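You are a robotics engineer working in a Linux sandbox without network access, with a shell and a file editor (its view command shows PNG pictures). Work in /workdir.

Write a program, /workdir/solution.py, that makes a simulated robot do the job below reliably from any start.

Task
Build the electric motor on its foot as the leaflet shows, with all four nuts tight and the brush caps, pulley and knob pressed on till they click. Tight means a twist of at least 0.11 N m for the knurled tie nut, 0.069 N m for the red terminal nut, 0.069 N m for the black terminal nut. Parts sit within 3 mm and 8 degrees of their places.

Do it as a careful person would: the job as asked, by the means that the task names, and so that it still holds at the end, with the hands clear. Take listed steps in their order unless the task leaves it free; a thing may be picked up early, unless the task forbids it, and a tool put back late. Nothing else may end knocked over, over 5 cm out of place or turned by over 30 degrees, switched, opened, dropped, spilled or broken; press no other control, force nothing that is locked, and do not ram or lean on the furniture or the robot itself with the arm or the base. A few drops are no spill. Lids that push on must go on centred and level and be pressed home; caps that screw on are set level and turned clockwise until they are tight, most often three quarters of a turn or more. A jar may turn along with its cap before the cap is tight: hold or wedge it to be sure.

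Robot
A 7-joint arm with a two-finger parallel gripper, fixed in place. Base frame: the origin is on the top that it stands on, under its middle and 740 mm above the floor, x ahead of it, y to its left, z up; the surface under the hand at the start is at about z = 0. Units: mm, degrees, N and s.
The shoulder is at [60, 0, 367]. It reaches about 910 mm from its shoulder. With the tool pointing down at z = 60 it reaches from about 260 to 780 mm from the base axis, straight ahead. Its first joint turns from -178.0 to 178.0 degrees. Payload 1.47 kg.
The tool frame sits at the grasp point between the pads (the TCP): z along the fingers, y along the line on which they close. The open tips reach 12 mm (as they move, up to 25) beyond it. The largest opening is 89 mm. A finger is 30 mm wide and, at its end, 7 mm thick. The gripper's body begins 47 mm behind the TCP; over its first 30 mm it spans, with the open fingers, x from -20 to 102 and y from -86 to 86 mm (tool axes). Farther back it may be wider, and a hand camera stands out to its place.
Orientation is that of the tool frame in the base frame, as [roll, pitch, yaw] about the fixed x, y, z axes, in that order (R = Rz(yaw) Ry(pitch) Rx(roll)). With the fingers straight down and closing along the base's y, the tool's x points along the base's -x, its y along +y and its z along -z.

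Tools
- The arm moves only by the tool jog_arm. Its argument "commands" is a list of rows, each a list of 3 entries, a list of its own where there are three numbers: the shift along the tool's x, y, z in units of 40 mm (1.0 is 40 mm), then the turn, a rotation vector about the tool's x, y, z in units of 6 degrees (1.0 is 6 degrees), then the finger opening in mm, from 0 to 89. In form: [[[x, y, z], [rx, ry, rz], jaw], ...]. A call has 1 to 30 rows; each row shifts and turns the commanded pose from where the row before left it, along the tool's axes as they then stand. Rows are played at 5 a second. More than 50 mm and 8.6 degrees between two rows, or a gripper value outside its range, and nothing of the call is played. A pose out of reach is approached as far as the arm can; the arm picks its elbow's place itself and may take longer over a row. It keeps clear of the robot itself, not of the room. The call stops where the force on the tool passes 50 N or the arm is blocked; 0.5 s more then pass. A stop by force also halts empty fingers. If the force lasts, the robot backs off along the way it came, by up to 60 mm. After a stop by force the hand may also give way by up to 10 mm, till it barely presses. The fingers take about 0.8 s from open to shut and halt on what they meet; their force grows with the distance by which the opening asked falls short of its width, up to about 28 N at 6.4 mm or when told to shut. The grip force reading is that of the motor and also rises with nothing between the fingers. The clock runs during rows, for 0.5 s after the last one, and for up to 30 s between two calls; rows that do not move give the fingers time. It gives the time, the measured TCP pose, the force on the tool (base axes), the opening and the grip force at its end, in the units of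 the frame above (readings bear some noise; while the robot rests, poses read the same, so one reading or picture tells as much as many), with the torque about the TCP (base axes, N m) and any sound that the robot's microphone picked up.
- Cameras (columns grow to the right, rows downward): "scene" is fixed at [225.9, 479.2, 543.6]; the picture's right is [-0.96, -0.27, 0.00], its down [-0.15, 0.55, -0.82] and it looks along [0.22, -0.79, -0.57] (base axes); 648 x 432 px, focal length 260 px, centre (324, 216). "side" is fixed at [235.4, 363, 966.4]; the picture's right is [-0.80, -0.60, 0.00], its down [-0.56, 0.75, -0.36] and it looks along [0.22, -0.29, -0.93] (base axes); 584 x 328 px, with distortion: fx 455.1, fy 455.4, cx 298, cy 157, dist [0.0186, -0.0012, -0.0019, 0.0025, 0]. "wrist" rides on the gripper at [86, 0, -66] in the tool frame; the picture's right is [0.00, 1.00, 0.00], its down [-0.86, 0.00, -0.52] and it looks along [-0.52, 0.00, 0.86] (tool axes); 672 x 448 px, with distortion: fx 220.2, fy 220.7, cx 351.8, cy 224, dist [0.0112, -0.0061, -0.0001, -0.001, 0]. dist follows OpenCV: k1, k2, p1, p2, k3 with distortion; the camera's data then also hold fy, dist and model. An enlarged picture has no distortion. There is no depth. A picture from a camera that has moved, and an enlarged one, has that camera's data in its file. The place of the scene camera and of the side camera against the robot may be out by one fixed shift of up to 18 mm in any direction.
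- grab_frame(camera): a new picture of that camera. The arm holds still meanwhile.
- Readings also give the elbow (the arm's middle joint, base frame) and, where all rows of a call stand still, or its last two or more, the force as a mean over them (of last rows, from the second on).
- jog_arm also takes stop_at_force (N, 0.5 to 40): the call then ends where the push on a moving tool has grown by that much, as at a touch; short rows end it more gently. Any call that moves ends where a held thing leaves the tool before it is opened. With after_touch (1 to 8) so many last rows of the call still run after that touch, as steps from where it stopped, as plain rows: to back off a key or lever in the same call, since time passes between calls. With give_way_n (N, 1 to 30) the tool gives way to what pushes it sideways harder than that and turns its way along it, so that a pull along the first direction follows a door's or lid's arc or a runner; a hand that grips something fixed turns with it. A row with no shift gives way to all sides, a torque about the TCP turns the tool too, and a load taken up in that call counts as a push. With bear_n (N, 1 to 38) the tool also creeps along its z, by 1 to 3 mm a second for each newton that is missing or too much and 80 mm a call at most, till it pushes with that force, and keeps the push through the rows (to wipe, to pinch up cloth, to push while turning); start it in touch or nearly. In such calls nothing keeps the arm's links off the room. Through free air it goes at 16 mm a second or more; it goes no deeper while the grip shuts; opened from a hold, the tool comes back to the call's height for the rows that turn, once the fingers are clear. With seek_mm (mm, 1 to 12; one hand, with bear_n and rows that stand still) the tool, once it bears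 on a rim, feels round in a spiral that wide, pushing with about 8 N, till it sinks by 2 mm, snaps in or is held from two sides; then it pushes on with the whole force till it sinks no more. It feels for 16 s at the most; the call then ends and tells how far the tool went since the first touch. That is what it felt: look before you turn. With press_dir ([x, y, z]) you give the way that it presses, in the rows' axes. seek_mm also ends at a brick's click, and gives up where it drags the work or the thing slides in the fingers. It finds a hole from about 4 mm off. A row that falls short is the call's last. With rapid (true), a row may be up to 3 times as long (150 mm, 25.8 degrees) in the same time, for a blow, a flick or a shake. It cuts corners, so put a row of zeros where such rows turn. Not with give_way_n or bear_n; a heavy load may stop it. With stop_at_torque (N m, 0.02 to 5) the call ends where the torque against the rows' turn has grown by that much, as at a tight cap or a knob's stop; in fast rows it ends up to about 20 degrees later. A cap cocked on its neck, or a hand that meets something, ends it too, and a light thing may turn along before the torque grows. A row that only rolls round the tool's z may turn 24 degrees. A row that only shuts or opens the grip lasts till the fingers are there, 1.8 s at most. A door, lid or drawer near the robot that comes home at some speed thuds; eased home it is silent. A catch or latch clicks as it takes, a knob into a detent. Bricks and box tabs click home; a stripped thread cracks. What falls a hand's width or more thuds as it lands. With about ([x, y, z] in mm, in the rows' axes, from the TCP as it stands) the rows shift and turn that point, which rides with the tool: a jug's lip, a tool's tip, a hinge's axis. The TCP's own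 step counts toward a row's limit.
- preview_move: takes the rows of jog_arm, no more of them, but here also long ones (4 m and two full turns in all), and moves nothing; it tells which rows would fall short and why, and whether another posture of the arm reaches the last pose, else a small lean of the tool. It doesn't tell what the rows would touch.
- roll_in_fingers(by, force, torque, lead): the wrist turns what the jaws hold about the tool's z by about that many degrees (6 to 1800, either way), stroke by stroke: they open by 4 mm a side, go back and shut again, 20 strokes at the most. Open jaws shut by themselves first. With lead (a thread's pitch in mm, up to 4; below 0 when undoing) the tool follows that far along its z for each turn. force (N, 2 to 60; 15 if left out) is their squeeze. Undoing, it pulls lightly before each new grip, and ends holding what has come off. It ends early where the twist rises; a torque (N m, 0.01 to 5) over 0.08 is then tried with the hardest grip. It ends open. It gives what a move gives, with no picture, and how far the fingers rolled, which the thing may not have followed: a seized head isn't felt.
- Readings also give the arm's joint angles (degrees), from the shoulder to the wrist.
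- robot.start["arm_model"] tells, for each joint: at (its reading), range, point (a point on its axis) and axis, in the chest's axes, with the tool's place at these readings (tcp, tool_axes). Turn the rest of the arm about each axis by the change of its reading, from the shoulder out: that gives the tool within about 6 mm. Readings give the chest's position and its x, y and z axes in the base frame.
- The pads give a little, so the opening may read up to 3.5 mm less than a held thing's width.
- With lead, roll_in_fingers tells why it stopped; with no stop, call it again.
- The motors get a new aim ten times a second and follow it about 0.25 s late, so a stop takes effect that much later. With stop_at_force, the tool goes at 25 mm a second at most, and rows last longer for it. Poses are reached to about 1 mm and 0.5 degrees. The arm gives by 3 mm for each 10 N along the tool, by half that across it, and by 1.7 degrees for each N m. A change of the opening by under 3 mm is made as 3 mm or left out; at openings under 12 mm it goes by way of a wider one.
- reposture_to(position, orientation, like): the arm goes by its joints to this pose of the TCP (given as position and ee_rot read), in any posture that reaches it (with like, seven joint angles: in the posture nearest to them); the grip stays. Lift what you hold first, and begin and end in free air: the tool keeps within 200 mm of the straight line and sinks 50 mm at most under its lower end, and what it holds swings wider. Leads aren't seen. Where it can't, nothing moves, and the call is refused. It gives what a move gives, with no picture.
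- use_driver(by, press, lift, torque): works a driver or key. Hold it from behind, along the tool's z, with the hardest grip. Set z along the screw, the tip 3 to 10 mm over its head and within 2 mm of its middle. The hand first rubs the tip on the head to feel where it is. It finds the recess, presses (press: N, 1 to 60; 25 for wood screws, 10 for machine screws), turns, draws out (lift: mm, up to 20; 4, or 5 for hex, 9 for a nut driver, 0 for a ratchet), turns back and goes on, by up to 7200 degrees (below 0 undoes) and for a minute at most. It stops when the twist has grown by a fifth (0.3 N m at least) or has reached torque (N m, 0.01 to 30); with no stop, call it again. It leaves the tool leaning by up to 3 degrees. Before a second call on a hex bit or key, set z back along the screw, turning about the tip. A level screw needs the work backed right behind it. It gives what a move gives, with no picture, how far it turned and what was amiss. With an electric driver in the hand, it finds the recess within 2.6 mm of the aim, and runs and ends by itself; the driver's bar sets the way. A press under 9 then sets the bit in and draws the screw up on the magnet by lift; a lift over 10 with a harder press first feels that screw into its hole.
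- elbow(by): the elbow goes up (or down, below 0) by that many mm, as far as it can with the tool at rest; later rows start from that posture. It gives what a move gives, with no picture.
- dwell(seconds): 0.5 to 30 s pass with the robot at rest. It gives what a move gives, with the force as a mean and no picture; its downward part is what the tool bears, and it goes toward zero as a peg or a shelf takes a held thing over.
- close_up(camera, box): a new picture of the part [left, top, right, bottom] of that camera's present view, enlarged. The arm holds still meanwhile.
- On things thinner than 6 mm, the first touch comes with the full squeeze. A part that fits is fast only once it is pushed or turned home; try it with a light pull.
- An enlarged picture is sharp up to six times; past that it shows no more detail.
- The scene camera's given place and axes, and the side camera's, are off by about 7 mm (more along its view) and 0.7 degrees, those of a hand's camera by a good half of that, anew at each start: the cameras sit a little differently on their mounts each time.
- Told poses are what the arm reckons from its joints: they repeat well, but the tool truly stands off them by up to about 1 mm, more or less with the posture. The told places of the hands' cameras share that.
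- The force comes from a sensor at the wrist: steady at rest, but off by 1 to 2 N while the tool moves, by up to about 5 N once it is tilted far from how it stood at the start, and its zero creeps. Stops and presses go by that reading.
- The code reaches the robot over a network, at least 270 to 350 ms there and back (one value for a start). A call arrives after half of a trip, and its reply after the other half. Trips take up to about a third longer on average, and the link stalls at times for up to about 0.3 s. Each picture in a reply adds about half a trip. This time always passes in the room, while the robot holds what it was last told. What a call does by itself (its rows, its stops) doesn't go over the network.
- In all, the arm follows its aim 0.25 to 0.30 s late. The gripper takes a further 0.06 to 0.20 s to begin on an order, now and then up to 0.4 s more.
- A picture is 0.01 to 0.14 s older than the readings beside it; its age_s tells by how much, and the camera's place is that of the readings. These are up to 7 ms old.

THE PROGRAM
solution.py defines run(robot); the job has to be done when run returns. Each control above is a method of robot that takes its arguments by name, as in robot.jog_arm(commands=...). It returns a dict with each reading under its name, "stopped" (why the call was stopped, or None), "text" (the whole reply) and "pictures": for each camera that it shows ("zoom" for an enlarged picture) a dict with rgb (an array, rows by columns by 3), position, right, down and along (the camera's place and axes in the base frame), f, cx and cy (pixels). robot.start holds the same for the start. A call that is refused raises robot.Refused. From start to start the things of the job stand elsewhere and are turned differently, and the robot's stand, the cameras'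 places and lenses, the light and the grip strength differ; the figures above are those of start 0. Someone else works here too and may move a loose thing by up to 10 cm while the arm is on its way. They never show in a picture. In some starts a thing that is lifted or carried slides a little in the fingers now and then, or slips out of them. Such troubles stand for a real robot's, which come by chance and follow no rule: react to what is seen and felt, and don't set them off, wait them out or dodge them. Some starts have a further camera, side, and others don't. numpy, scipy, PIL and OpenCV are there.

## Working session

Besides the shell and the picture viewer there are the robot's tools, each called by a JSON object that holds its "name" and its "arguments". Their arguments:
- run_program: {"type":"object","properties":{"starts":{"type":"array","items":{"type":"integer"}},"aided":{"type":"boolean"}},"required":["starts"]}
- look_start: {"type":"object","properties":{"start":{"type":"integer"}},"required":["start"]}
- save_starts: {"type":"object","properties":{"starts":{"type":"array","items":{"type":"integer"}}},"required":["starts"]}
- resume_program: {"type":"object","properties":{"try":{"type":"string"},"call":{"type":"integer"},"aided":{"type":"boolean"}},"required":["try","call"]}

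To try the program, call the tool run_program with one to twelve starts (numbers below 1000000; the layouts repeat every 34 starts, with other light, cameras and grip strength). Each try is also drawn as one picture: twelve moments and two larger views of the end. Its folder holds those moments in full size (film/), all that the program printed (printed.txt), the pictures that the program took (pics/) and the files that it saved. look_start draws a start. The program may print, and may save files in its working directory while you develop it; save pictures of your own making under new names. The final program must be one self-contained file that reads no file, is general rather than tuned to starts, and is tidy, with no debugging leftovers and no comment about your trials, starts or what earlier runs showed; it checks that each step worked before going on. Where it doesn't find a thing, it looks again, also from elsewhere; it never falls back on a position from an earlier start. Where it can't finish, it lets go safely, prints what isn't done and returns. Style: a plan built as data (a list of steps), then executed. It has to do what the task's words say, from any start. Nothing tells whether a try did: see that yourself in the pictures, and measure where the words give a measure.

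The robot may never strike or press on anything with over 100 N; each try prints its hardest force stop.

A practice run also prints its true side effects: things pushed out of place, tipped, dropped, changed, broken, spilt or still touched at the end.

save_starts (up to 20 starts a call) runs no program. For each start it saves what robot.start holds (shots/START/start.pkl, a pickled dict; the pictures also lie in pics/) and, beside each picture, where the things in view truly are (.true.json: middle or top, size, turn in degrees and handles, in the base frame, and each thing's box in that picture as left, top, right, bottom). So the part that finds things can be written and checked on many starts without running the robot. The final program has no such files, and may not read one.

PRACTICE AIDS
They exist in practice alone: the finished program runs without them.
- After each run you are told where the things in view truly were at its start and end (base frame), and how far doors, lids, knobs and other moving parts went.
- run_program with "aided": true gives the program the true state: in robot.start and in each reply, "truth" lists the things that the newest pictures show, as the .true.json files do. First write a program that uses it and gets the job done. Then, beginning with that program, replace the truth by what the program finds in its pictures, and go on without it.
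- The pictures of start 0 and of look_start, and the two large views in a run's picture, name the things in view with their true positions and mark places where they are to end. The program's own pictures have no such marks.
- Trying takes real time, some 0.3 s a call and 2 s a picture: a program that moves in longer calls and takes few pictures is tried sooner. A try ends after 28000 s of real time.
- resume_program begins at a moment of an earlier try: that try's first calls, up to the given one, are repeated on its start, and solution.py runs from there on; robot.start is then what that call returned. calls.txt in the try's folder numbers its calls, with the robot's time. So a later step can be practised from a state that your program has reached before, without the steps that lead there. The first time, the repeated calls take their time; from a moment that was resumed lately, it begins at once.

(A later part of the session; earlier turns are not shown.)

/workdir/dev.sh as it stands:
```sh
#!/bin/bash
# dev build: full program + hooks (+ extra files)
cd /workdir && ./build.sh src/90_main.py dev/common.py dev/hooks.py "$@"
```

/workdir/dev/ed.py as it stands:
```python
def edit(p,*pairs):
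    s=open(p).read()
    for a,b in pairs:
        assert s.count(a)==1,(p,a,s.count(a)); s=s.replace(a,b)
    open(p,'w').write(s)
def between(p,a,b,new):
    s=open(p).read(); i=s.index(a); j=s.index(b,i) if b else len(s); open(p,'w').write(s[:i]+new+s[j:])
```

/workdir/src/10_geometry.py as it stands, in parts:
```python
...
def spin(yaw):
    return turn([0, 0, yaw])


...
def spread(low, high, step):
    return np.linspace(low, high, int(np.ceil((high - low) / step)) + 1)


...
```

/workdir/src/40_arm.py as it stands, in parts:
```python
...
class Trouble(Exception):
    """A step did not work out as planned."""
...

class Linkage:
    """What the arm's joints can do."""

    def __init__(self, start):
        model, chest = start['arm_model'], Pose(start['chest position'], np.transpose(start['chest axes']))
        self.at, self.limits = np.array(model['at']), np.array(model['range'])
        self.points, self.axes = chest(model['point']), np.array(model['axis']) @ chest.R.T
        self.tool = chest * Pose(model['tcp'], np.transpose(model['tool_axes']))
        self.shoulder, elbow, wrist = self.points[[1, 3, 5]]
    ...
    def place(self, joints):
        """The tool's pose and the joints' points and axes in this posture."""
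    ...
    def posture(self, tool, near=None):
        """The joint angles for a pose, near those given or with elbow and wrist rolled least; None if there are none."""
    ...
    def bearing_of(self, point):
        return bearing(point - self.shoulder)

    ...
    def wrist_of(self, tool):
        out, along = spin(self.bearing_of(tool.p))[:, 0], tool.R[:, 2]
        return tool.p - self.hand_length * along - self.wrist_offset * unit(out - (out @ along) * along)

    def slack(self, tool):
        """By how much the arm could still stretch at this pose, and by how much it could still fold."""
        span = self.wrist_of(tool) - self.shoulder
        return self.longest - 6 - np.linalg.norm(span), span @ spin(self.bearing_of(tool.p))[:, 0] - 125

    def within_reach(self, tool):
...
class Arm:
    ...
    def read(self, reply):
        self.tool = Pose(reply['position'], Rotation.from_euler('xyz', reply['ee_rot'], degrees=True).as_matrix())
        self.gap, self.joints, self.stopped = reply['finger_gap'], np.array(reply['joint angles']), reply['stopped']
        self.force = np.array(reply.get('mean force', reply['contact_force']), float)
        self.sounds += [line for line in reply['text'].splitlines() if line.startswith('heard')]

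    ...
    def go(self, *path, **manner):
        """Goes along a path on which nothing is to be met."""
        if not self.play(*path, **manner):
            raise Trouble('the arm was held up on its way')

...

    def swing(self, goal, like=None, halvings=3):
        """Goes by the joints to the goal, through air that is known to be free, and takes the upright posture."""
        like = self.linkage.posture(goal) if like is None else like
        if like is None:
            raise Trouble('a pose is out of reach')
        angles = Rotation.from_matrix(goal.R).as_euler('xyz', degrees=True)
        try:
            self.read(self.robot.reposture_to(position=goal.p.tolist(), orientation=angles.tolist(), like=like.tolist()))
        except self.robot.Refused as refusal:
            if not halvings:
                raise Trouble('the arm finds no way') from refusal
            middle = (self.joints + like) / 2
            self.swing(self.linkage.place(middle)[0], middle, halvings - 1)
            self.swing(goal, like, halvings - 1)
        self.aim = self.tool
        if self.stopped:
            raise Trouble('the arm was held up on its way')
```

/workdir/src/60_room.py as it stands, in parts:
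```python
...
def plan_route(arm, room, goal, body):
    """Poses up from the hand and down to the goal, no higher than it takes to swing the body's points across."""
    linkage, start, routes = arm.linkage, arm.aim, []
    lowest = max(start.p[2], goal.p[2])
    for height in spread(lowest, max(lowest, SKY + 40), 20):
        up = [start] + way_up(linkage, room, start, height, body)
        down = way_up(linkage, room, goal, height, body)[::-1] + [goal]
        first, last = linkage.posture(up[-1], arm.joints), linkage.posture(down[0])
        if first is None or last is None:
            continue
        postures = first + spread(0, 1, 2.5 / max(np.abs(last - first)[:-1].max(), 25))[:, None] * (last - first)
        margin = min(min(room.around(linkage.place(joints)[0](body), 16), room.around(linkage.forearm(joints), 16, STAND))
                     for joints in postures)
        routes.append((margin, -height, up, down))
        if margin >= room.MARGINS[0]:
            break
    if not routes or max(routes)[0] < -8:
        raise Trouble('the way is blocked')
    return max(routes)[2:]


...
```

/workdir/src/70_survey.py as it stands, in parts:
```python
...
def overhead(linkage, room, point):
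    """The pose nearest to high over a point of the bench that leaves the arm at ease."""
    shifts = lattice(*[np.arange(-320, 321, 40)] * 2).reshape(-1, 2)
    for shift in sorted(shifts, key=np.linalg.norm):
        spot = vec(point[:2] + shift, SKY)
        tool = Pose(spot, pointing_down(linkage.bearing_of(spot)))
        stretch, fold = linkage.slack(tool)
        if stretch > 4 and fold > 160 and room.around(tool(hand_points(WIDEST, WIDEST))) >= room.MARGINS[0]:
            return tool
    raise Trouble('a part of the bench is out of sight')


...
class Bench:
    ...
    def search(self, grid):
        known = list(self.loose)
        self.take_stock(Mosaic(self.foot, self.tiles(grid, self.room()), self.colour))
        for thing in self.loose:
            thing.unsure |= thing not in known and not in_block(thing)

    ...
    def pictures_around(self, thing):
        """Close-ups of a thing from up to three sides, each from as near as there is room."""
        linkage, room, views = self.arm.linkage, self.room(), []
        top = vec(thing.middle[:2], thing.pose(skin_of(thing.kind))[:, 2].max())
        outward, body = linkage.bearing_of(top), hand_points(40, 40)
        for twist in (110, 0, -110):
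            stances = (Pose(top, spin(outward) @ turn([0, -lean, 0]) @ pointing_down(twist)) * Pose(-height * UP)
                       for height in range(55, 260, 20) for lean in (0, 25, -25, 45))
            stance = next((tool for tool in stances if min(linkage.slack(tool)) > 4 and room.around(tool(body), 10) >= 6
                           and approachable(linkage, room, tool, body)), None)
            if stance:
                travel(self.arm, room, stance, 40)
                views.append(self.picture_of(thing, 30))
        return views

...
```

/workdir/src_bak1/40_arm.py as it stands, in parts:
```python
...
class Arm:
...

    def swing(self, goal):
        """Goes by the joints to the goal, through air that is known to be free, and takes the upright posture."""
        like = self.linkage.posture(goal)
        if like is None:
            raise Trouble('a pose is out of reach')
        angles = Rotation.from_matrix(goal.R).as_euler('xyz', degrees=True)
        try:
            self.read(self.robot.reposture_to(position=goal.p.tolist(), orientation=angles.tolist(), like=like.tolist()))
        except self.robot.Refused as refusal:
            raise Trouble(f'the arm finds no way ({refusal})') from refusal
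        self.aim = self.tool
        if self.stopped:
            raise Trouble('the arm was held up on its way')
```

```bash
cd /workdir && grep -h "reposture" runs/0[23]*/calls_full.txt | python3 -c "
import sys,re
import numpy as np
R=[]
for l in sys.stdin:
    m=re.search(r'position.: \[(.*?)\].*like.: \[(.*?)\]',l)
    if m: R.append([float(x) for x in (m[1]+','+m[2]).split(',')])
R=np.array(R); np.set_printoptions(suppress=True,linewidth=200,precision=1)
i=np.argsort(-R[:,6]); print(len(R)); print(R[i[:14]]); i=np.argsort(R[:,4]); print(R[i[:10]])"
cat > /tmp/p.py <<'E'
exec(open('/workdir/dev/ed.py').read())
p='src/40_arm.py'
edit(p,('''        """By how much the arm could still stretch at this pose, and by how much it could still fold."""
        span = self.wrist_of(tool) - self.shoulder
        return self.longest - 6 - np.linalg.norm(span), span @ spin(self.bearing_of(tool.p))[:, 0] - 125
''','''        """By how much the arm could still stretch at this pose, and fold without the elbow swinging far back."""
        span = self.wrist_of(tool) - self.shoulder
        nearest = 125 + 0.6 * np.clip(span[2] + 50, 0, 260)
        return self.longest - 6 - np.linalg.norm(span), span @ spin(self.bearing_of(tool.p))[:, 0] - nearest
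'''))
between(p,"    def swing(self",None,'''    def swing(self, goal):
        """Goes by the joints to the goal, through air that is known to be free, and takes the upright posture."""
        like = self.linkage.posture(goal)
        if like is None:
            raise Trouble('a pose is out of reach')
        angles = Rotation.from_matrix(goal.R).as_euler('xyz', degrees=True)
        try:
            self.read(self.robot.reposture_to(position=goal.p.tolist(), orientation=angles.tolist(), like=like.tolist()))
            self.aim = self.tool
        except self.robot.Refused:
            self.go(*[self.linkage.place(joints)[0] for joints in postures_between(self.joints, like)[1:-1]], goal)
        if self.stopped:
            raise Trouble('the arm was held up on its way')
''')
edit(p,("class Linkage:",'''def postures_between(first, last):
    return first + spread(0, 1, 2.5 / max(np.abs(last - first)[:-1].max(), 25))[:, None] * (last - first)


class Linkage:'''))
edit('src/60_room.py',("""        postures = first + spread(0, 1, 2.5 / max(np.abs(last - first)[:-1].max(), 25))[:, None] * (last - first)
""",""),("for joints in postures)","for joints in postures_between(first, last))"))
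edit('src/70_survey.py',("""        stretch, fold = linkage.slack(tool)
        if stretch > 4 and fold > 160 and room""","""        if min(linkage.slack(tool)) > 4 and room"""))
E
python3 /tmp/p.py && ./dev.sh; cat dev/g2.py
```

```text
2410
[[ 259.4  101.   172.    26.9  -35.9   -0.   176.7    0.    39.2   27.1]
 [ 272.4   27.6  193.9    7.4  -44.5    0.   176.6    0.    48.     2.4]
 [ 269.9   69.8  180.4   18.4  -38.8    0.   176.5   -0.    42.3   -1.5]
 [ 277.6  -53.   174.3  -13.6  -36.3    0.   176.4    0.    39.9    1.3]
 [ 264.9   87.   182.1   23.1  -38.8   -0.   176.1   -0.    42.6   25.8]
 [ 272.6  -31.1  200.7   -8.3  -45.6    0.   175.8   -0.    49.8    1.8]
 [ 214.2  187.8  140.2   50.7  -20.7   -0.   174.4    0.    26.3    0.7]
 [ 172.8   -8.8  158.6   -4.6  -29.5   -0.   174.4    0.1   63.1    0.2]
 [ 185.3  -44.5  137.7  -19.5  -22.2    0.   173.9   -0.    53.3   -0. ]
 [ 185.3  -44.5  138.8  -19.5  -22.5    0.   173.8   -0.    53.7  110. ]
 [ 373.1  256.4  210.4   45.7   11.9   -0.4  172.6    9.7  -58.2    1.1]
 [ 312.3    7.8  157.6    1.8  -23.3    0.   172.    -0.    31.3   -3.1]
 [   0.6 -249.1  138.7 -103.4  -17.    -0.   171.9    0.    25.1  -49.7]
 [ 282.1 -128.1  158.5  -29.9  -22.6    0.   171.2    0.    31.3    5. ]]
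[[265.4  43.7 272.2  12.  -55.7   0.  167.7  -0.   68.   -3. ]
 [213.4  68.3 254.3  23.4 -54.6  -0.1 168.7   0.5  75.9   3.1]
 [269.5  40.8 272.1  11.1 -54.6   0.  167.3  -0.   67.3  -3.9]
 [269.6  40.8 257.3  11.  -53.5   0.  169.3  -0.   64.2  -4. ]
 [234.4  23.4 254.5   7.2 -51.9  -0.1 167.5   0.3  74.4   2.1]
 [289.8  12.8 330.    3.2 -51.6   0.  156.5   0.   75.   -0. ]
 [242.2 140.7 330.   37.7 -51.6   0.  156.5   0.   75.   -0. ]
 [168.4 202.7 330.   61.9 -51.6   0.  156.5   0.   75.   -0. ]
 [284.7 -54.2 330.  -13.5 -51.3   0.  156.4   0.   74.9  -0. ]
 [265.3  86.1 254.1  22.8 -50.3   0.  168.5  -0.   61.8  25.6]]
2061 solution.py
exec(open('/workdir/dev/lib.py').read())
run,i=sys.argv[1],int(sys.argv[2]); f=load_state(f'runs/{run}/state_{i}.pkl')['f']; b=f.bench; L=f.linkage; step=PLAN[i]
th=min([t for t in b.loose if t.kind==step.part],key=lambda t:np.linalg.norm(t.pose.p-b.foot.p)); room=b.room(th); body=hand_around(th.kind,OPEN_TO_TAKE)
print(th.pose.p,np.linalg.norm(th.pose.p[:2]),L.longest,L.hand_length,L.wrist_offset)
for d,h in plain_holds(room,th):
    t=th.pose*h; sl=min(L.slack(t)+L.slack(t.raised(25))); m=room.around(t(body))
    if sl>-30 and m>-45 and abs(L.twist_of(t))<160: print(d,'tw',round(L.twist_of(t)),'slack',round(sl),round(min(L.slack(t))),'m',round(float(m),1),'post',L.posture(t) is not None,'way',round(float(room.along(way_up(L,room,t,t.p[2]+120,body),body)),1))
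```

{"name": "run_program", "arguments": {"starts": [103,76,77,78,79,80,81,82]}}

```text
start 103: the program ran to its end; ended at 2213 s after 865 calls; force stops 0; side effects: none; picture: runs/032_start103/film.png
truly, at the start (base frame, mm): steel spacer middle [585.0, -324.0, 6.0], turned -114.0 degrees; brass spacer middle [384.0, -284.0, 8.0], turned 133.0 degrees; steel spacer middle [171.0, -52.0, 6.0], turned -8.0 degrees; brass spacer middle [317.0, -285.0, 8.0], turned 41.0 degrees; field core middle [11.0, -242.0, 9.0], turned -54.0 degrees; field coil middle [232.0, -297.0, 22.0], turned -62.0 degrees; motor armature middle [308.0, -223.0, 43.0], turned -175.0 degrees; brush plate middle [625.0, -123.0, 15.0], turned 2.0 degrees; carbon brush middle [236.0, -107.0, 16.0], turned 22.0 degrees; copper switch wheel middle [460.0, -58.0, 6.0], turned -58.0 degrees; knurled tie nut middle [397.0, -63.0, 5.0], turned 41.0 degrees; knurled tie nut middle [622.0, -288.0, 5.0], turned -18.0 degrees; brush cap middle [709.0, -229.0, 8.0], turned 166.0 degrees; brush cap middle [723.0, -102.0, 8.0], turned 39.0 degrees; teal motor pulley middle [640.0, -6.0, 7.0], turned 95.0 degrees; cream switch knob middle [431.0, -266.0, 7.0], turned 37.0 degrees
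truly, at the end (base frame, mm): steel spacer middle [408.0, -153.0, 20.0], turned -104.0 degrees; brass spacer middle [408.0, -153.0, 52.0], turned 153.0 degrees; steel spacer middle [492.0, -153.0, 20.0], turned -17.0 degrees; brass spacer middle [492.0, -153.0, 52.0], turned 71.0 degrees; field core middle [450.0, -140.0, 35.0], turned 0.0 degrees; field coil middle [450.0, -112.0, 36.0], turned 180.0 degrees; motor armature middle [450.0, -153.0, 59.0], turned -151.0 degrees; brush plate middle [450.0, -153.0, 65.0], turned 0.0 degrees; copper switch wheel middle [498.0, -205.0, 23.0], turned -157.0 degrees; knurled tie nut middle [408.0, -153.0, 68.0], turned 98.0 degrees; knurled tie nut middle [492.0, -153.0, 68.0], turned -21.0 degrees; brush cap middle [450.0, -140.0, 75.0], turned 107.0 degrees; brush cap middle [450.0, -166.0, 74.0], turned -25.0 degrees; teal motor pulley middle [450.0, -153.0, 99.0], turned 95.0 degrees; cream switch knob middle [498.0, -205.0, 36.0], turned 66.0 degrees; red terminal nut middle [392.0, -205.0, 25.0], turned -178.0 degrees
The motor is built.

start 76: the program ran to its end; ended at 2160 s after 883 calls; force stops 0; side effects: none; picture: runs/032_start76/film.png
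truly, at the start (base frame, mm): steel spacer middle [444.0, 352.0, 6.0], turned 75.0 degrees; brass spacer middle [399.0, 179.0, 8.0], turned -150.0 degrees; steel spacer middle [139.0, 297.0, 6.0], turned 91.0 degrees; brass spacer middle [377.0, 109.0, 8.0], turned 20.0 degrees; field core middle [318.0, 234.0, 9.0], turned -1.0 degrees; field coil middle [243.0, 68.0, 22.0], turned -102.0 degrees; motor armature middle [273.0, 482.0, 43.0], turned 47.0 degrees; brush plate middle [662.0, 333.0, 15.0], turned 3.0 degrees; copper switch wheel middle [747.0, 202.0, 6.0], turned 22.0 degrees; knurled tie nut middle [731.0, 29.0, 5.0], turned 168.0 degrees; knurled tie nut middle [781.0, 320.0, 5.0], turned -18.0 degrees; brush cap middle [480.0, 160.0, 8.0], turned -151.0 degrees; brush cap middle [558.0, 333.0, 8.0], turned 89.0 degrees; teal motor pulley middle [394.0, 320.0, 7.0], turned 71.0 degrees; cream switch knob middle [416.0, 92.0, 7.0], turned 122.0 degrees; red terminal nut middle [661.0, 180.0, 6.0], turned -12.0 degrees
truly, at the end (base frame, mm): steel spacer middle [459.0, 247.0, 20.0], turned 65.0 degrees; brass spacer middle [459.0, 247.0, 52.0], turned -140.0 degrees; steel spacer middle [543.0, 247.0, 20.0], turned 120.0 degrees; brass spacer middle [543.0, 247.0, 52.0], turned 45.0 degrees; field core middle [500.0, 260.0, 35.0], turned 0.0 degrees; field coil middle [500.0, 288.0, 36.0], turned -1.0 degrees; motor armature middle [500.0, 246.0, 59.0], turned 8.0 degrees; brush plate middle [500.0, 246.0, 65.0], turned 0.0 degrees; copper switch wheel middle [548.0, 195.0, 23.0], turned 82.0 degrees; knurled tie nut middle [542.0, 247.0, 68.0], turned -176.0 degrees; knurled tie nut middle [458.0, 247.0, 68.0], turned -21.0 degrees; brush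 cap middle [501.0, 260.0, 75.0], turned 10.0 degrees; brush cap middle [500.0, 233.0, 74.0], turned 99.0 degrees; teal motor pulley middle [500.0, 246.0, 99.0], turned 100.0 degrees; cream switch knob middle [548.0, 195.0, 36.0], turned 132.0 degrees; red terminal nut middle [442.0, 195.0, 25.0], turned 49.0 degrees
The motor is built.

start 77: the program ran to its end; ended at 2241 s after 902 calls; force stops 0; side effects: none; picture: runs/032_start77/film.png
truly, at the start (base frame, mm): steel spacer middle [550.0, 360.0, 6.0], turned 137.0 degrees; brass spacer middle [331.0, 195.0, 8.0], turned -124.0 degrees; steel spacer middle [398.0, 61.0, 6.0], turned -49.0 degrees; brass spacer middle [294.0, 8.0, 8.0], turned 85.0 degrees; field core middle [289.0, 272.0, 9.0], turned -8.0 degrees; field coil middle [430.0, 159.0, 22.0], turned 6.0 degrees; motor armature middle [328.0, 141.0, 43.0], turned 62.0 degrees; brush plate middle [696.0, 272.0, 15.0], turned 28.0 degrees; carbon brush middle [387.0, 399.0, 16.0], turned 9.0 degrees; carbon brush middle [425.0, 405.0, 16.0], turned 9.0 degrees; copper switch wheel middle [642.0, 183.0, 6.0], turned -103.0 degrees; knurled tie nut middle [462.0, 110.0, 5.0], turned -13.0 degrees; knurled tie nut middle [417.0, 316.0, 5.0], turned 143.0 degrees; brush cap middle [483.0, 415.0, 8.0], turned -54.0 degrees; brush cap middle [612.0, 73.0, 8.0], turned 59.0 degrees; teal motor pulley middle [605.0, 289.0, 7.0], turned 32.0 degrees
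truly, at the end (base frame, mm): steel spacer middle [458.0, 247.0, 20.0], turned 137.0 degrees; brass spacer middle [458.0, 247.0, 52.0], turned -154.0 degrees; steel spacer middle [542.0, 247.0, 20.0], turned -28.0 degrees; brass spacer middle [542.0, 246.0, 52.0], turned 115.0 degrees; field core middle [500.0, 260.0, 35.0], turned 0.0 degrees; field coil middle [500.0, 288.0, 36.0], turned 0.0 degrees; motor armature middle [500.0, 247.0, 59.0], turned 63.0 degrees; brush plate middle [500.0, 247.0, 65.0], turned 0.0 degrees; copper switch wheel middle [548.0, 195.0, 23.0], turned -153.0 degrees; knurled tie nut middle [542.0, 247.0, 68.0], turned -14.0 degrees; knurled tie nut middle [458.0, 247.0, 68.0], turned 37.0 degrees; brush cap middle [500.0, 260.0, 74.0], turned 96.0 degrees; brush cap middle [500.0, 234.0, 74.0], turned -169.0 degrees; teal motor pulley middle [500.0, 247.0, 99.0], turned 61.0 degrees; cream switch knob middle [548.0, 195.0, 36.0], turned 76.0 degrees; red terminal nut middle [442.0, 195.0, 25.0], turned 139.0 degrees
The field core: it is not where it was.
The motor is built.

start 78: the program ran to its end; ended at 2575 s after 1108 calls; force stops 0; side effects: none; picture: runs/032_start78/film.png
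truly, at the start (base frame, mm): steel spacer middle [455.0, 177.0, 6.0], turned -92.0 degrees; brass spacer middle [421.0, -54.0, 8.0], turned 120.0 degrees; steel spacer middle [389.0, 250.0, 6.0], turned 76.0 degrees; brass spacer middle [544.0, 271.0, 8.0], turned 132.0 degrees; field core middle [337.0, 174.0, 9.0], turned 39.0 degrees; field coil middle [491.0, 411.0, 22.0], turned 161.0 degrees; motor armature middle [435.0, 277.0, 43.0], turned -106.0 degrees; brush plate middle [311.0, 2.0, 15.0], turned -140.0 degrees; copper switch wheel middle [313.0, -105.0, 6.0], turned 143.0 degrees; knurled tie nut middle [549.0, 14.0, 5.0], turned -12.0 degrees; knurled tie nut middle [379.0, -201.0, 5.0], turned -60.0 degrees; brush cap middle [371.0, -62.0, 8.0], turned -32.0 degrees; brush cap middle [633.0, 97.0, 8.0], turned 42.0 degrees; teal motor pulley middle [295.0, 75.0, 7.0], turned 27.0 degrees; cream switch knob middle [606.0, 44.0, 7.0], turned -136.0 degrees; red terminal nut middle [257.0, 41.0, 6.0], turned 171.0 degrees
truly, at the end (base frame, mm): steel spacer middle [522.0, 103.0, 20.0], turned -33.0 degrees; brass spacer middle [522.0, 103.0, 52.0], turned 139.0 degrees; steel spacer middle [463.0, 43.0, 20.0], turned 45.0 degrees; brass spacer middle [463.0, 43.0, 52.0], turned 122.0 degrees; field core middle [502.0, 64.0, 35.0], turned -135.0 degrees; field coil middle [522.0, 43.0, 36.0], turned 45.0 degrees; motor armature middle [493.0, 73.0, 59.0], turned -139.0 degrees; brush plate middle [493.0, 73.0, 65.0], turned -135.0 degrees; copper switch wheel middle [423.0, 76.0, 23.0], turned -177.0 degrees; knurled tie nut middle [523.0, 102.0, 68.0], turned 37.0 degrees; knurled tie nut middle [463.0, 43.0, 68.0], turned -36.0 degrees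; brush cap middle [483.0, 81.0, 75.0], turned -51.0 degrees; brush cap middle [502.0, 63.0, 74.0], turned 2.0 degrees; teal motor pulley middle [493.0, 73.0, 99.0], turned 16.0 degrees; cream switch knob middle [422.0, 76.0, 36.0], turned -106.0 degrees; red terminal nut middle [497.0, 151.0, 25.0], turned 176.0 degrees
The field coil: the arm was held up on its way.
The carbon brush: the arm was held up on its way.
The motor is built.

start 79: the program ran to its end; ended at 2266 s after 911 calls; force stops 0; side effects: none; picture: runs/032_start79/film.png
truly, at the start (base frame, mm): steel spacer middle [259.0, 315.0, 6.0], turned -150.0 degrees; brass spacer middle [220.0, 274.0, 8.0], turned 68.0 degrees; steel spacer middle [366.0, 264.0, 6.0], turned -91.0 degrees; brass spacer middle [231.0, 58.0, 8.0], turned 88.0 degrees; field core middle [471.0, 418.0, 9.0], turned -12.0 degrees; field coil middle [445.0, 161.0, 22.0], turned -59.0 degrees; motor armature middle [317.0, 289.0, 43.0], turned -162.0 degrees; brush plate middle [695.0, 366.0, 15.0], turned -12.0 degrees; carbon brush middle [330.0, 362.0, 16.0], turned 18.0 degrees; carbon brush middle [366.0, 374.0, 16.0], turned 18.0 degrees; copper switch wheel middle [537.0, 197.0, 6.0], turned -67.0 degrees; knurled tie nut middle [600.0, 371.0, 5.0], turned -146.0 degrees; knurled tie nut middle [686.0, 197.0, 5.0], turned 157.0 degrees; brush cap middle [368.0, 220.0, 8.0], turned 174.0 degrees; brush cap middle [647.0, 47.0, 8.0], turned -92.0 degrees; teal motor pulley middle [598.0, 444.0, 7.0], turned -175.0 degrees
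truly, at the end (base frame, mm): steel spacer middle [543.0, 297.0, 20.0], turned -140.0 degrees; brass spacer middle [459.0, 297.0, 52.0], turned 48.0 degrees; steel spacer middle [458.0, 297.0, 20.0], turned -171.0 degrees; brass spacer middle [542.0, 297.0, 52.0], turned 99.0 degrees; field core middle [500.0, 310.0, 35.0], turned 0.0 degrees; field coil middle [500.0, 338.0, 36.0], turned 0.0 degrees; motor armature middle [500.0, 297.0, 59.0], turned 178.0 degrees; brush plate middle [500.0, 296.0, 65.0], turned 0.0 degrees; copper switch wheel middle [548.0, 245.0, 23.0], turned -176.0 degrees; knurled tie nut middle [458.0, 297.0, 68.0], turned -159.0 degrees; knurled tie nut middle [542.0, 297.0, 68.0], turned 154.0 degrees; brush cap middle [500.0, 309.0, 74.0], turned -147.0 degrees; brush cap middle [500.0, 283.0, 74.0], turned -12.0 degrees; teal motor pulley middle [500.0, 297.0, 99.0], turned 175.0 degrees; cream switch knob middle [548.0, 245.0, 36.0], turned -92.0 degrees; red terminal nut middle [442.0, 245.0, 25.0], turned -143.0 degrees
The field core: it is not where it was.
The motor is built.

start 80: the program ran to its end; ended at 2496 s after 1030 calls; force stops 0; side effects: none; picture: runs/032_start80/film.png
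truly, at the start (base frame, mm): steel spacer middle [502.0, -39.0, 6.0], turned 86.0 degrees; brass spacer middle [529.0, 9.0, 8.0], turned 81.0 degrees; steel spacer middle [262.0, 38.0, 6.0], turned 107.0 degrees; brass spacer middle [584.0, -28.0, 8.0], turned 1.0 degrees; field core middle [376.0, -37.0, 9.0], turned 136.0 degrees; field coil middle [235.0, -235.0, 22.0], turned 155.0 degrees; motor armature middle [343.0, 171.0, 43.0], turned -44.0 degrees; brush plate middle [625.0, -186.0, 15.0], turned -81.0 degrees; copper switch wheel middle [325.0, -155.0, 6.0], turned 1.0 degrees; knurled tie nut middle [333.0, -339.0, 5.0], turned -24.0 degrees; knurled tie nut middle [745.0, -268.0, 5.0], turned -6.0 degrees; brush cap middle [534.0, -67.0, 8.0], turned 18.0 degrees; brush cap middle [644.0, -92.0, 8.0], turned -164.0 degrees; teal motor pulley middle [499.0, -265.0, 7.0], turned -119.0 degrees; cream switch knob middle [206.0, -66.0, 7.0], turned -62.0 degrees; red terminal nut middle [448.0, -374.0, 6.0], turned -79.0 degrees
truly, at the end (base frame, mm): steel spacer middle [463.0, -114.0, 20.0], turned -15.0 degrees; brass spacer middle [522.0, -174.0, 52.0], turned 52.0 degrees; steel spacer middle [523.0, -173.0, 20.0], turned 67.0 degrees; brass spacer middle [463.0, -114.0, 52.0], turned -9.0 degrees; field core middle [502.0, -134.0, 35.0], turned -45.0 degrees; field coil middle [522.0, -114.0, 36.0], turned 135.0 degrees; motor armature middle [493.0, -144.0, 59.0], turned -94.0 degrees; brush plate middle [492.0, -144.0, 65.0], turned -45.0 degrees; copper switch wheel middle [490.0, -215.0, 23.0], turned -39.0 degrees; knurled tie nut middle [463.0, -114.0, 68.0], turned 4.0 degrees; knurled tie nut middle [523.0, -173.0, 68.0], turned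 -20.0 degrees; brush cap middle [502.0, -134.0, 74.0], turned 9.0 degrees; brush cap middle [483.0, -153.0, 74.0], turned -113.0 degrees; teal motor pulley middle [493.0, -144.0, 99.0], turned -58.0 degrees; cream switch knob middle [490.0, -214.0, 36.0], turned -61.0 degrees; red terminal nut middle [415.0, -139.0, 25.0], turned -42.0 degrees
The field coil: the arm was held up on its way.
The motor is built.

start 81: the program ran to its end; ended at 2128 s after 984 calls; force stops 0; side effects: none; picture: runs/032_start81/film.png
truly, at the start (base frame, mm): steel spacer middle [35.0, 361.0, 6.0], turned -118.0 degrees; brass spacer middle [125.0, 471.0, 8.0], turned 139.0 degrees; steel spacer middle [99.0, 376.0, 6.0], turned -18.0 degrees; brass spacer middle [208.0, 67.0, 8.0], turned 26.0 degrees; field core middle [321.0, 370.0, 9.0], turned 180.0 degrees; field coil middle [223.0, 264.0, 22.0], turned -50.0 degrees; motor armature middle [211.0, 156.0, 43.0], turned 3.0 degrees; brush plate middle [535.0, 349.0, 15.0], turned 25.0 degrees; copper switch wheel middle [563.0, -18.0, 6.0], turned -110.0 degrees; knurled tie nut middle [544.0, 203.0, 5.0], turned 2.0 degrees; knurled tie nut middle [513.0, 91.0, 5.0], turned -90.0 degrees; brush cap middle [401.0, 103.0, 8.0], turned 41.0 degrees; brush cap middle [565.0, 154.0, 8.0], turned -146.0 degrees; teal motor pulley middle [407.0, 414.0, 7.0], turned 78.0 degrees; cream switch knob middle [384.0, 55.0, 7.0], turned 138.0 degrees; red terminal nut middle [652.0, 319.0, 6.0], turned -69.0 degrees
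truly, at the end (base frame, mm): steel spacer middle [443.0, 247.0, 20.0], turned -179.0 degrees; brass spacer middle [442.0, 247.0, 52.0], turned 9.0 degrees; steel spacer middle [358.0, 246.0, 20.0], turned -57.0 degrees; brass spacer middle [358.0, 247.0, 52.0], turned 46.0 degrees; field core middle [400.0, 260.0, 35.0], turned 0.0 degrees; field coil middle [401.0, 288.0, 36.0], turned 0.0 degrees; motor armature middle [400.0, 247.0, 59.0], turned -11.0 degrees; brush plate middle [400.0, 247.0, 65.0], turned 0.0 degrees; copper switch wheel middle [563.0, -18.0, 6.0], turned -110.0 degrees; knurled tie nut middle [358.0, 247.0, 68.0], turned 10.0 degrees; knurled tie nut middle [442.0, 247.0, 68.0], turned -85.0 degrees; brush cap middle [401.0, 103.0, 8.0], turned 41.0 degrees; brush cap middle [565.0, 154.0, 8.0], turned -146.0 degrees; teal motor pulley middle [407.0, 414.0, 7.0], turned 78.0 degrees; cream switch knob middle [384.0, 55.0, 7.0], turned 138.0 degrees; red terminal nut middle [652.0, 319.0, 6.0], turned -69.0 degrees
The steel spacer: it slipped out of the fingers.
The carbon brush: the arm was held up on its way.
The carbon brush: there is no room to take it.
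The carbon brush: there is no room to take it.
The carbon brush: there is no room to take it.
The carbon brush: there is no room to take it.
The carbon brush: there is no room to take it.
The carbon brush: there is no room to take it.
The carbon brush: there is no room to take it.
Stopped, as the carbon brush could not be fitted. Not done: carbon brush, carbon brush, brush cap, brush cap, pulley, black nut, red nut, switch wheel, switch knob.

start 82: the program ran to its end; ended at 2289 s after 939 calls; force stops 0; side effects: none; picture: runs/032_start82/film.png
truly, at the start (base frame, mm): steel spacer middle [403.0, 373.0, 6.0], turned 171.0 degrees; brass spacer middle [101.0, 403.0, 8.0], turned -40.0 degrees; steel spacer middle [561.0, 192.0, 6.0], turned -175.0 degrees; brass spacer middle [380.0, 158.0, 8.0], turned 79.0 degrees; field core middle [299.0, 325.0, 9.0], turned -154.0 degrees; field coil middle [52.0, 274.0, 22.0], turned 140.0 degrees; motor armature middle [112.0, 465.0, 43.0], turned -139.0 degrees; brush plate middle [675.0, 294.0, 15.0], turned -8.0 degrees; carbon brush middle [302.0, 445.0, 16.0], turned 12.0 degrees; carbon brush middle [339.0, 453.0, 16.0], turned 12.0 degrees; copper switch wheel middle [686.0, 46.0, 6.0], turned 169.0 degrees; knurled tie nut middle [647.0, 408.0, 5.0], turned -179.0 degrees; knurled tie nut middle [557.0, 450.0, 5.0], turned -106.0 degrees; brush cap middle [558.0, 88.0, 8.0], turned 175.0 degrees; brush cap middle [623.0, 197.0, 8.0], turned -159.0 degrees; teal motor pulley middle [436.0, 106.0, 7.0], turned -78.0 degrees
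truly, at the end (base frame, mm): steel spacer middle [408.0, 297.0, 20.0], turned 121.0 degrees; brass spacer middle [492.0, 297.0, 52.0], turned -94.0 degrees; steel spacer middle [492.0, 297.0, 20.0], turned -165.0 degrees; brass spacer middle [408.0, 297.0, 52.0], turned 89.0 degrees; field core middle [450.0, 310.0, 35.0], turned 0.0 degrees; field coil middle [450.0, 338.0, 36.0], turned -180.0 degrees; motor armature middle [450.0, 297.0, 59.0], turned -178.0 degrees; brush plate middle [450.0, 297.0, 65.0], turned 0.0 degrees; copper switch wheel middle [498.0, 245.0, 23.0], turned 139.0 degrees; knurled tie nut middle [492.0, 297.0, 68.0], turned 169.0 degrees; knurled tie nut middle [408.0, 297.0, 68.0], turned -19.0 degrees; brush cap middle [450.0, 284.0, 75.0], turned -114.0 degrees; brush cap middle [450.0, 310.0, 75.0], turned -151.0 degrees; teal motor pulley middle [450.0, 297.0, 99.0], turned -58.0 degrees; cream switch knob middle [498.0, 245.0, 36.0], turned 5.0 degrees; red terminal nut middle [392.0, 245.0, 25.0], turned -64.0 degrees
The brush cap: it is not where it was.
The motor is built.
```

```bash
cd /workdir && for s in 103 76 77 78 79 80 81 82; do echo == $s; grep -E "TROUBLE|EXAMINE|SLIDE|grip none|PARK" runs/032_start$s/trace.txt | cut -c1-220; done; grep -A45 "STEP 10" runs/032_start78/trace.txt | cut -c1-200;  grep -A22 "STEP 0" runs/032_start81/trace.txt | cut -c1-200
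```

```text
== 103
== 76
#294 t552   EXAMINE tie nut True o040 views 3 clarity 0.75 at [-42.18   0.3   67.45] lean 0.0 was [-42.   0.  68.] 0.0 paint 0.35
== 77
#141 t255 TROUBLE it is not where it was in pick set_part carry_out [-214.   11.   59.] 68.0 None
#171 t308   EXAMINE field core True o012 views 3 clarity 0.76 at [-154.17   37.85    0.  ] lean 0.0 was [-155.01   37.74    0.  ] 0.0 paint 0.77
== 78
#212 t395 TROUBLE the arm was held up on its way in go travel carry [-238. -239.  145.] 48.8 stopped in row 4: the held thing left the tool; the commanded pose is now the measured one
#242 t441   EXAMINE field coil True o025 views 3 clarity 0.77 at [-215.17 -281.05    0.  ] lean 0.0 was [-215.09 -281.48    0.  ] 0.0 paint 0.94
#274 t501   gauge carry armature o032 rise -11.5 clarity 0.64 SLIDE
#497 t1188 TROUBLE the arm was held up on its way in swing travel carry [-11.  24. 168.] 0.0 the held thing left the tool; the commanded pose is now the measured one
#527 t1238   EXAMINE carbon brush False o053 views 3 clarity 0.12 at [205.81 -62.45   0.  ] lean 0.0 was [205.81 -62.45   0.  ] 0.0 paint 0.64
#555 t1290   EXAMINE carbon brush False o056 views 3 clarity 0.15 at [ 26.94 -40.28  16.91] lean 90.0 was [ 26.94 -40.28  16.91] 90.0 paint 0.87
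#583 t1339   EXAMINE carbon brush False o059 views 3 clarity 0.13 at [201.77 -94.34   0.  ] lean 0.0 was [201.77 -94.34   0.  ] 0.0 paint 0.52
#611 t1390   EXAMINE carbon brush False o062 views 3 clarity 0.19 at [ 30.02 -39.79  16.91] lean 90.0 was [ 30.02 -39.79  16.91] 90.0 paint 0.89
#639 t1441   EXAMINE carbon brush True o065 views 3 clarity 0.69 at [-48.33  26.19  17.02] lean 90.0 was [-70.89  31.22  16.91] 90.0 paint 0.34
#639 t1441   grip carbon brush at [-48.  26.  17.] tilt 90 lean 90 world 0 twist 20 margin 6 touch 15.25 PARK [ -88. -143.    3.] tilt 90 fall 0.05
#671 t1500   EXAMINE carbon brush True o071 views 3 clarity 0.76 at [ -88.64 -143.99    3.  ] lean 90.0 was [ -87.87 -143.24    3.  ] 90.0 paint 0.54
#686 t1531   gauge carry carbon brush o074 rise -2.5 clarity 0.83 SLIDE
#705 t1565   EXAMINE carbon brush True o078 views 3 clarity 0.73 at [-1.24 13.39 55.9 ] lean 3.4 was [ 0.  13.  55.6] 0.0 paint 0.0
== 79
#144 t261 TROUBLE it is not where it was in pick set_part carry_out [-36. 110.  61.] 68.0 None
#174 t314   EXAMINE field core True o012 views 3 clarity 0.78 at [ 11.27 130.14   0.  ] lean 0.0 was [ 11.08 129.82   0.  ] 0.0 paint 0.77
== 80
#147 t272   gauge carry field core o011 rise -2.5 clarity 0.75 SLIDE
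#207 t391 TROUBLE the arm was held up on its way in swing travel carry [ -66. -195.  153.] 50.8 the held thing left the tool; the commanded pose is now the measured one
#237 t444   EXAMINE field coil False o025 views 3 clarity 0.15 at [ -35.23 -173.96    0.  ] lean 0.0 was [ -35.23 -173.96    0.  ] 0.0 paint 0.94
#265 t495   EXAMINE field coil True o028 views 3 clarity 0.74 at [ -56.25 -171.07   12.08] lean 90.0 was [ -57.04 -171.3    12.  ] 90.0 paint 0.86
#265 t495   grip field coil at [ -56. -171.   12.] tilt 90 lean 90 world 0 twist 5 margin 12 touch 17.25 PARK [  11. -178.   12.] tilt 90 fall 0.05
#297 t561   EXAMINE field coil True o034 views 3 clarity 0.7 at [  10.01 -178.46   12.  ] lean 90.0 was [  10.66 -178.48   12.  ] 90.0 paint 0.92
#297 t561   grip field coil at [  10. -178.   12.] tilt 90 lean 45 world 45 twist -68 margin 12 touch 17.0 PARK [   0. -160.    0.] tilt 0 fall 0.0
#329 t622   EXAMINE field coil True o040 views 3 clarity 0.8 at [   0.03 -159.26    0.  ] lean 0.0 was [   0. -160.    0.] 0.0 paint 0.87
#608 t1418   EXAMINE carbon brush True o070 views 3 clarity 0.76 at [ 0.36 12.22 56.37] lean 0.0 was [ 0.  13.  55.6] 0.0 paint 0.0
#641 t1478   EXAMINE carbon brush True o077 views 3 clarity 0.72 at [ -0.15 -13.44  56.19] lean 0.0 was [ -0.  -13.   55.6] 0.0 paint 0.0
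#745 t1701   gauge carry black nut o095 rise -2.5 clarity 0.73 SLIDE
#762 t1733   EXAMINE black nut True o099 views 3 clarity 0.65 at [-14.01 -51.93  23.47] lean 0.0 was [-14. -52.  24.] 0.0 paint 0.7
== 81
#106 t180 TROUBLE it slipped out of the fingers in mind_hold thread insert [-42.   1.  68.] 5.2 stopped in row 9: the held thing left the tool; the commanded pose is now the measured one
#120 t204   EXAMINE steel spacer True o006 views 3 clarity 0.83 at [-42.33  -0.31  13.93] lean 0.0 was [-42.06   0.23  14.  ] 0.32 paint 0.28
#462 t1158 TROUBLE the arm was held up on its way in go travel carry [-184.  117.  164.] 0.0 stopped in row 5: the held thing left the tool; the commanded pose is now the measured one
#492 t1209   EXAMINE carbon brush True o050 views 3 clarity 0.47 at [-48.43   9.05  65.48] lean 165.34 was [-50.03  16.67  44.  ] 0.0 paint 0.0
#492 t1209   grip none carbon brush [-48.   9.  65.]
#492 t1209 TROUBLE there is no room to take it in set_part carry_out g [-50.  17. 123.] 40.4 None
#522 t1265   EXAMINE carbon brush False o053 views 3 clarity 0.19 at [87.48 -0.32  0.  ] lean 0.0 was [87.48 -0.32  0.  ] 0.0 paint 0.68
#550 t1316   EXAMINE carbon brush False o056 views 3 clarity 0.25 at [94.51  5.89  2.91] lean 90.0 was [94.51  5.89  2.91] 90.0 paint 0.72
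#578 t1370   EXAMINE carbon brush True o059 views 3 clarity 0.42 at [-72.34 -64.59  15.76] lean 90.0 was [-70.22 -65.38  16.91] 90.0 paint 0.58
#578 t1370   grip none carbon brush [-72. -65.  16.]
#578 t1370 TROUBLE there is no room to take it in set_part carry_out g [-58. -65.  75.] 39.6 None
#608 t1426   EXAMINE carbon brush False o062 views 3 clarity 0.43 at [-72.34 -64.59  15.76] lean 90.0 was [-72.34 -64.59  15.76] 90.0 paint 0.55
#636 t1479   EXAMINE carbon brush True o065 views 3 clarity 0.55 at [76.17 34.79  5.13] lean 90.0 was [78.53 32.98  2.91] 90.0 paint 0.0
#636 t1479   grip none carbon brush [76. 35.  5.]
#636 t1479 TROUBLE there is no room to take it in set_part carry_out g [100.  33.  56.] 40.0 None
#666 t1537   EXAMINE carbon brush False o068 views 3 clarity 0.22 at [-73.86  12.9   14.  ] lean 0.0 was [-73.86  12.9   14.  ] 0.0 paint 0.85
#694 t1586   EXAMINE carbon brush False o071 views 3 clarity 0.14 at [-282.36   63.6     0.  ] lean 0.0 was [-282.36   63.6     0.  ] 0.0 paint 0.76
#722 t1638   EXAMINE carbon brush False o074 views 3 clarity 0.3 at [-71.39 -54.01  16.91] lean 90.0 was [-71.39 -54.01  16.91] 90.0 paint 0.69
#750 t1691   EXAMINE carbon brush False o077 views 3 clarity 0.18 at [85.94  2.33  0.  ] lean 0.0 was [85.94  2.33  0.  ] 0.0 paint 0.65
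#778 t1743   EXAMINE carbon brush True o080 views 3 clarity 0.45 at [  5.43 -65.49  14.12] lean 90.0 was [-16.24 -71.04  15.91] 90.0 paint 0.55
#778 t1743   grip none carbon brush [  5. -65.  14.]
#778 t1743 TROUBLE there is no room to take it in set_part carry_out g [ -4. -71.  74.] 40.0 None
#808 t1797   EXAMINE carbon brush False o083 views 3 clarity 0.26 at [  5.43 -65.49  14.12] lean 90.0 was [  5.43 -65.49  14.12] 90.0 paint 0.7
#836 t1846   EXAMINE carbon brush True o086 views 3 clarity 0.27 at [76.31 37.34  2.91] lean 90.0 was [79.76 33.14  2.91] 90.0 paint 0.0
#836 t1846   grip none carbon brush [76. 37.  3.]
#836 t1846 TROUBLE there is no room to take it in set_part carry_out g [100.  33.  56.] 39.6 None
#866 t1903   EXAMINE carbon brush False o089 views 3 clarity 0.11 at [78.62 33.09  2.91] lean 90.0 was [78.62 33.09  2.91] 90.0 paint 0.57
#894 t1957   EXAMINE carbon brush False o092 views 3 clarity 0.27 at [-77.9    6.76   0.  ] lean 0.0 was [-77.9    6.76   0.  ] 0.0 paint 0.0
#922 t2008   EXAMINE carbon brush False o095 views 3 clarity 0.13 at [ 29.25 112.87  12.  ] lean 0.0 was [ 29.25 112.87  12.  ] 0.0 paint 0.76
#950 t2059   EXAMINE carbon brush True o098 views 3 clarity 0.55 at [-59.   -70.65   5.85] lean 90.0 was [-60.82 -77.41   2.91] 90.0 paint 0.47
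#950 t2059   grip none carbon brush [-59. -71.   6.]
#950 t2059 TROUBLE there is no room to take it in set_part carry_out g [-49. -77.  61.] 40.4 None
#980 t2116   EXAMINE carbon brush True o101 views 3 clarity 0.61 at [-34.93 -71.43   5.99] lean 90.0 was [-59.   -70.65   5.85] 90.0 paint 0.0
#980 t2116   grip none carbon brush [-35. -71.   6.]
#980 t2116 TROUBLE there is no room to take it in set_part carry_out g [-47. -71.  64.] 39.6 None
#982 t2124 TROUBLE the carbon brush could not be fitted in carry_out g run [-47. -71. 180.] 39.6 None
== 82
#507 t1247   EXAMINE carbon brush True o054 views 3 clarity 0.71 at [  0.73 -13.23  56.19] lean 0.0 was [ -0.  -13.   55.6] 0.0 paint 0.0
#511 t1257 TROUBLE it is not where it was in pick set_part carry_out [ 173. -100.   64.] 27.9 None
#541 t1305   EXAMINE brush cap True o058 views 3 clarity 0.83 at [  78.66 -125.62    0.  ] lean 0.0 was [  78.37 -125.8     0.  ] 0.0 paint 0.7
#485 t1165 STEP 10 carbon brush sounds 
#485 t1165   grip carbon brush at [-199.    8.    4.] tilt 0 lean 0 world 0 twist -2 margin 6 touch 10.0
#489 t1174   fit pick o049 sup 0.75 n 57 d [ 0.18 -0.01  0.  ] [0. 0. 0.]
#494 t1182   fit pick o050 sup 0.78 n 37 d [-0.48  0.39  0.  ] [0. 0. 0.]
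#497 t1188 TROUBLE the arm was held up on its way in swing travel carry [-11.  24. 168.] 0.0 the held thing left the tool; the commanded pose is now the measured one
#515 t1214 stock missing [] low []
#527 t1238   EXAMINE carbon brush False o053 views 3 clarity 0.12 at [205.81 -62.45   0.  ] lean 0.0 was [205.81 -62.45   0.  ] 0.0 paint 0.64
#543 t1265 stock missing [] low [('carbon brush', [27.0, -40.0, 17.0], 90)]
#555 t1290   EXAMINE carbon brush False o056 views 3 clarity 0.15 at [ 26.94 -40.28  16.91] lean 90.0 was [ 26.94 -40.28  16.91] 90.0 paint 0.87
#571 t1316 stock missing [] low []
#583 t1339   EXAMINE carbon brush False o059 views 3 clarity 0.13 at [201.77 -94.34   0.  ] lean 0.0 was [201.77 -94.34   0.  ] 0.0 paint 0.52
#599 t1365 stock missing [] low [('carbon brush', [30.0, -40.0, 17.0], 90)]
#611 t1390   EXAMINE carbon brush False o062 views 3 clarity 0.19 at [ 30.02 -39.79  16.91] lean 90.0 was [ 30.02 -39.79  16.91] 90.0 paint 0.89
#627 t1415 stock missing [] low [('carbon brush', [-71.0, 31.0, 17.0], 90)]
#639 t1441   EXAMINE carbon brush True o065 views 3 clarity 0.69 at [-48.33  26.19  17.02] lean 90.0 was [-70.89  31.22  16.91] 90.0 paint 0.34
#639 t1441   grip carbon brush at [-48.  26.  17.] tilt 90 lean 90 world 0 twist 20 margin 6 touch 15.25 PARK [ -88. -143.    3.] tilt 90 fall 0.05
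#643 t1454   fit pick o066 sup 0.83 n 88 d [-0.49 -0.31  0.  ] [-0.   -0.    0.65]
#646 t1461    play {'stop_at_force': 3} part [-71.52  30.63  39.4 ] F [ 0.2 -0.4  0.8] gap 20.4 stopped in row 8: the force  ['heard: thud']
#649 t1464   fit pick o067 sup 0.66 n 40 d [-0.3   0.18  0.  ] [ 0.   -0.    3.13]
#654 t1471   gauge carry carbon brush o068 rise -0.5 clarity 0.63 
#656 t1477    play {'stop_at_force': 3} part [ -88.27 -143.31    3.08] F [ 0.4 -0.3  0.6] gap 6.0 stopped in row 9: the force  ['heard: thud']
#671 t1500   EXAMINE carbon brush True o071 views 3 clarity 0.76 at [ -88.64 -143.99    3.  ] lean 90.0 was [ -87.87 -143.24    3.  ] 90.0 paint 0.54
#671 t1500   grip carbon brush at [ -89. -144.    3.] tilt 90 lean 55 world 35 twist -4 margin 12 touch 3.0
#675 t1510   fit pick o072 sup 0.65 n 74 d [0.33 0.31 0.  ] [-0.    0.   -0.01]
#678 t1517    play {'stop_at_force': 3} part [-112.73 -136.69   29.6 ] F [0.5 0.5 1.3] gap 20.0 stopped in row 9: the force  ['heard: thud']
#681 t1520   fit pick o073 sup 0.58 n 40 d [-0.51 -0.18  0.  ] [-0.   -0.    1.89]
#686 t1531   gauge carry carbon brush o074 rise -2.5 clarity 0.83 SLIDE
#690 t1541    play {'stop_at_force': 4} part [ 0.25 13.81 59.72] F [0.9 1.6 1.2] gap 6.0 None ['heard: thud']
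#693 t1544   gauge check carbon brush o075 rise -3.5 clarity 0.88 
#705 t1565   EXAMINE carbon brush True o078 views 3 clarity 0.73 at [-1.24 13.39 55.9 ] lean 3.4 was [ 0.  13.  55.6] 0.0 paint 0.0
#705 t1565 STEP 11 carbon brush sounds ['heard: thud']
#705 t1565   grip carbon brush at [-235.   19.    4.] tilt 0 lean 0 world 0 twist -3 margin 12 touch 10.0
#709 t1575   fit pick o079 sup 0.83 n 53 d [0.3 0.3 0. ] [0. 0. 0.]
#716 t1586   fit pick o080 sup 0.71 n 21 d [-0.15 -0.18  0.  ] [0. 0. 0.]
#721 t1594   gauge carry carbon brush o081 rise 0.0 clarity 0.58 
#725 t1604    play {'stop_at_force': 4} part [ -0.22 -12.85  58.91] F [ 0.3 -0.3  0. ] gap 6.0 None 
#728 t1608   gauge check carbon brush o082 rise 0.0 clarity 0.75 
#728 t1608 STEP 12 brush cap sounds 
#728 t1608   grip brush cap at [-116.   81.    0.] tilt 0 lean 0 world 0 twist -5 margin 12 touch 12.0
#732 t1615   fit pick o083 sup 0.91 n 100 d [ 0.39 -0.29  0.  ] [0. 0. 0.]
#736 t1622   fit pick o084 sup 0.99 n 80 d [-0.28  0.8   0.  ] [0. 0. 0.]
#741 t1629   gauge carry brush cap o085 rise 0.0 clarity 0.77 
#744 t1638    play {'stop_at_force': 4} part [-0.81 13.66 74.1 ] F [-0.1 -0.3  0.8] gap 14.4 stopped in row 14: the force 
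#745 t1647    play {'bear_n': 4, 'seek_mm': 2} part [-0.35 12.6  66.79] F [-0.22 -0.44  3.68] gap 14.4 stopped in row 3: it sank an 
#746 t1648    play {'stop_at_force': 4} part [-0.84 12.92 66.69] F [-0.3 -0.4  2.6] gap 14.4 None 
#749 t1651   gauge check brush cap o086 rise -0.5 clarity 0.8 
#86 t117 STEP 0 steel spacer sounds 
#86 t117   grip steel spacer at [-300.  129.    0.] tilt 0 lean 0 world 0 twist -4 margin 12 touch 10.0
#90 t147   fit pick o001 sup 0.77 n 135 d [-0.14  0.17  0.  ] [0. 0. 0.]
#95 t156   fit pick o002 sup 0.69 n 106 d [ 0.37 -0.31  0.  ] [0. 0. 0.]
#100 t163   gauge carry steel spacer o003 rise -0.5 clarity 0.57 
#106 t180    play {'stop_at_force': 4} part [-42.27   0.03  41.2 ] F [-0.4  0.   0.4] gap 5.2 stopped in row 9: the held t 
#106 t180 TROUBLE it slipped out of the fingers in mind_hold thread insert [-42.   1.  68.] 5.2 stopped in row 9: the held thing left the tool; the commanded pose is now the measured one
#120 t204   EXAMINE steel spacer True o006 views 3 clarity 0.83 at [-42.33  -0.31  13.93] lean 0.0 was [-42.06   0.23  14.  ] 0.32 paint 0.28
#120 t204 STEP 1 steel spacer sounds 
#120 t204   grip steel spacer at [-365.  114.    0.] tilt 0 lean 0 world 0 twist -4 margin 12 touch 10.0
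#124 t213   fit pick o007 sup 0.74 n 134 d [0.08 0.22 0.  ] [0. 0. 0.]
#130 t223   fit pick o008 sup 0.69 n 106 d [ 0.41 -0.07  0.  ] [0. 0. 0.]
#135 t232   gauge carry steel spacer o009 rise 0.5 clarity 0.82 
#141 t254    play {'stop_at_force': 4} part [42.58 -0.27 13.9 ] F [-0.6  0.1  0.6] gap 14.0 stopped in row 7: the force  
#144 t257   gauge check steel spacer o010 rise -0.5 clarity 0.84 
#144 t257 STEP 2 field core sounds 
#144 t257   grip field core at [-79. 136.   0.] tilt 0 lean 0 world 0 twist 124 margin 12 touch 15.0
#148 t266   fit pick o011 sup 0.88 n 770 d [0.05 0.07 0.  ] [ 0.    0.   -0.17]
#154 t277   fit pick o012 sup 0.85 n 663 d [0.13 0.17 0.  ] [0.   0.   0.27]
#159 t286   gauge carry field core o013 rise 0.0 clarity 0.7 
#163 t304    play {'stop_at_force': 4} part [-0.64 -0.15 26.  ] F [-0.7  0.3 -5.5] gap 54.0 stopped in row 26: the force 
#166 t307   gauge check field core o014 rise 0.0 clarity 0.7 
#166 t307 STEP 3 brass spacer sounds 
```

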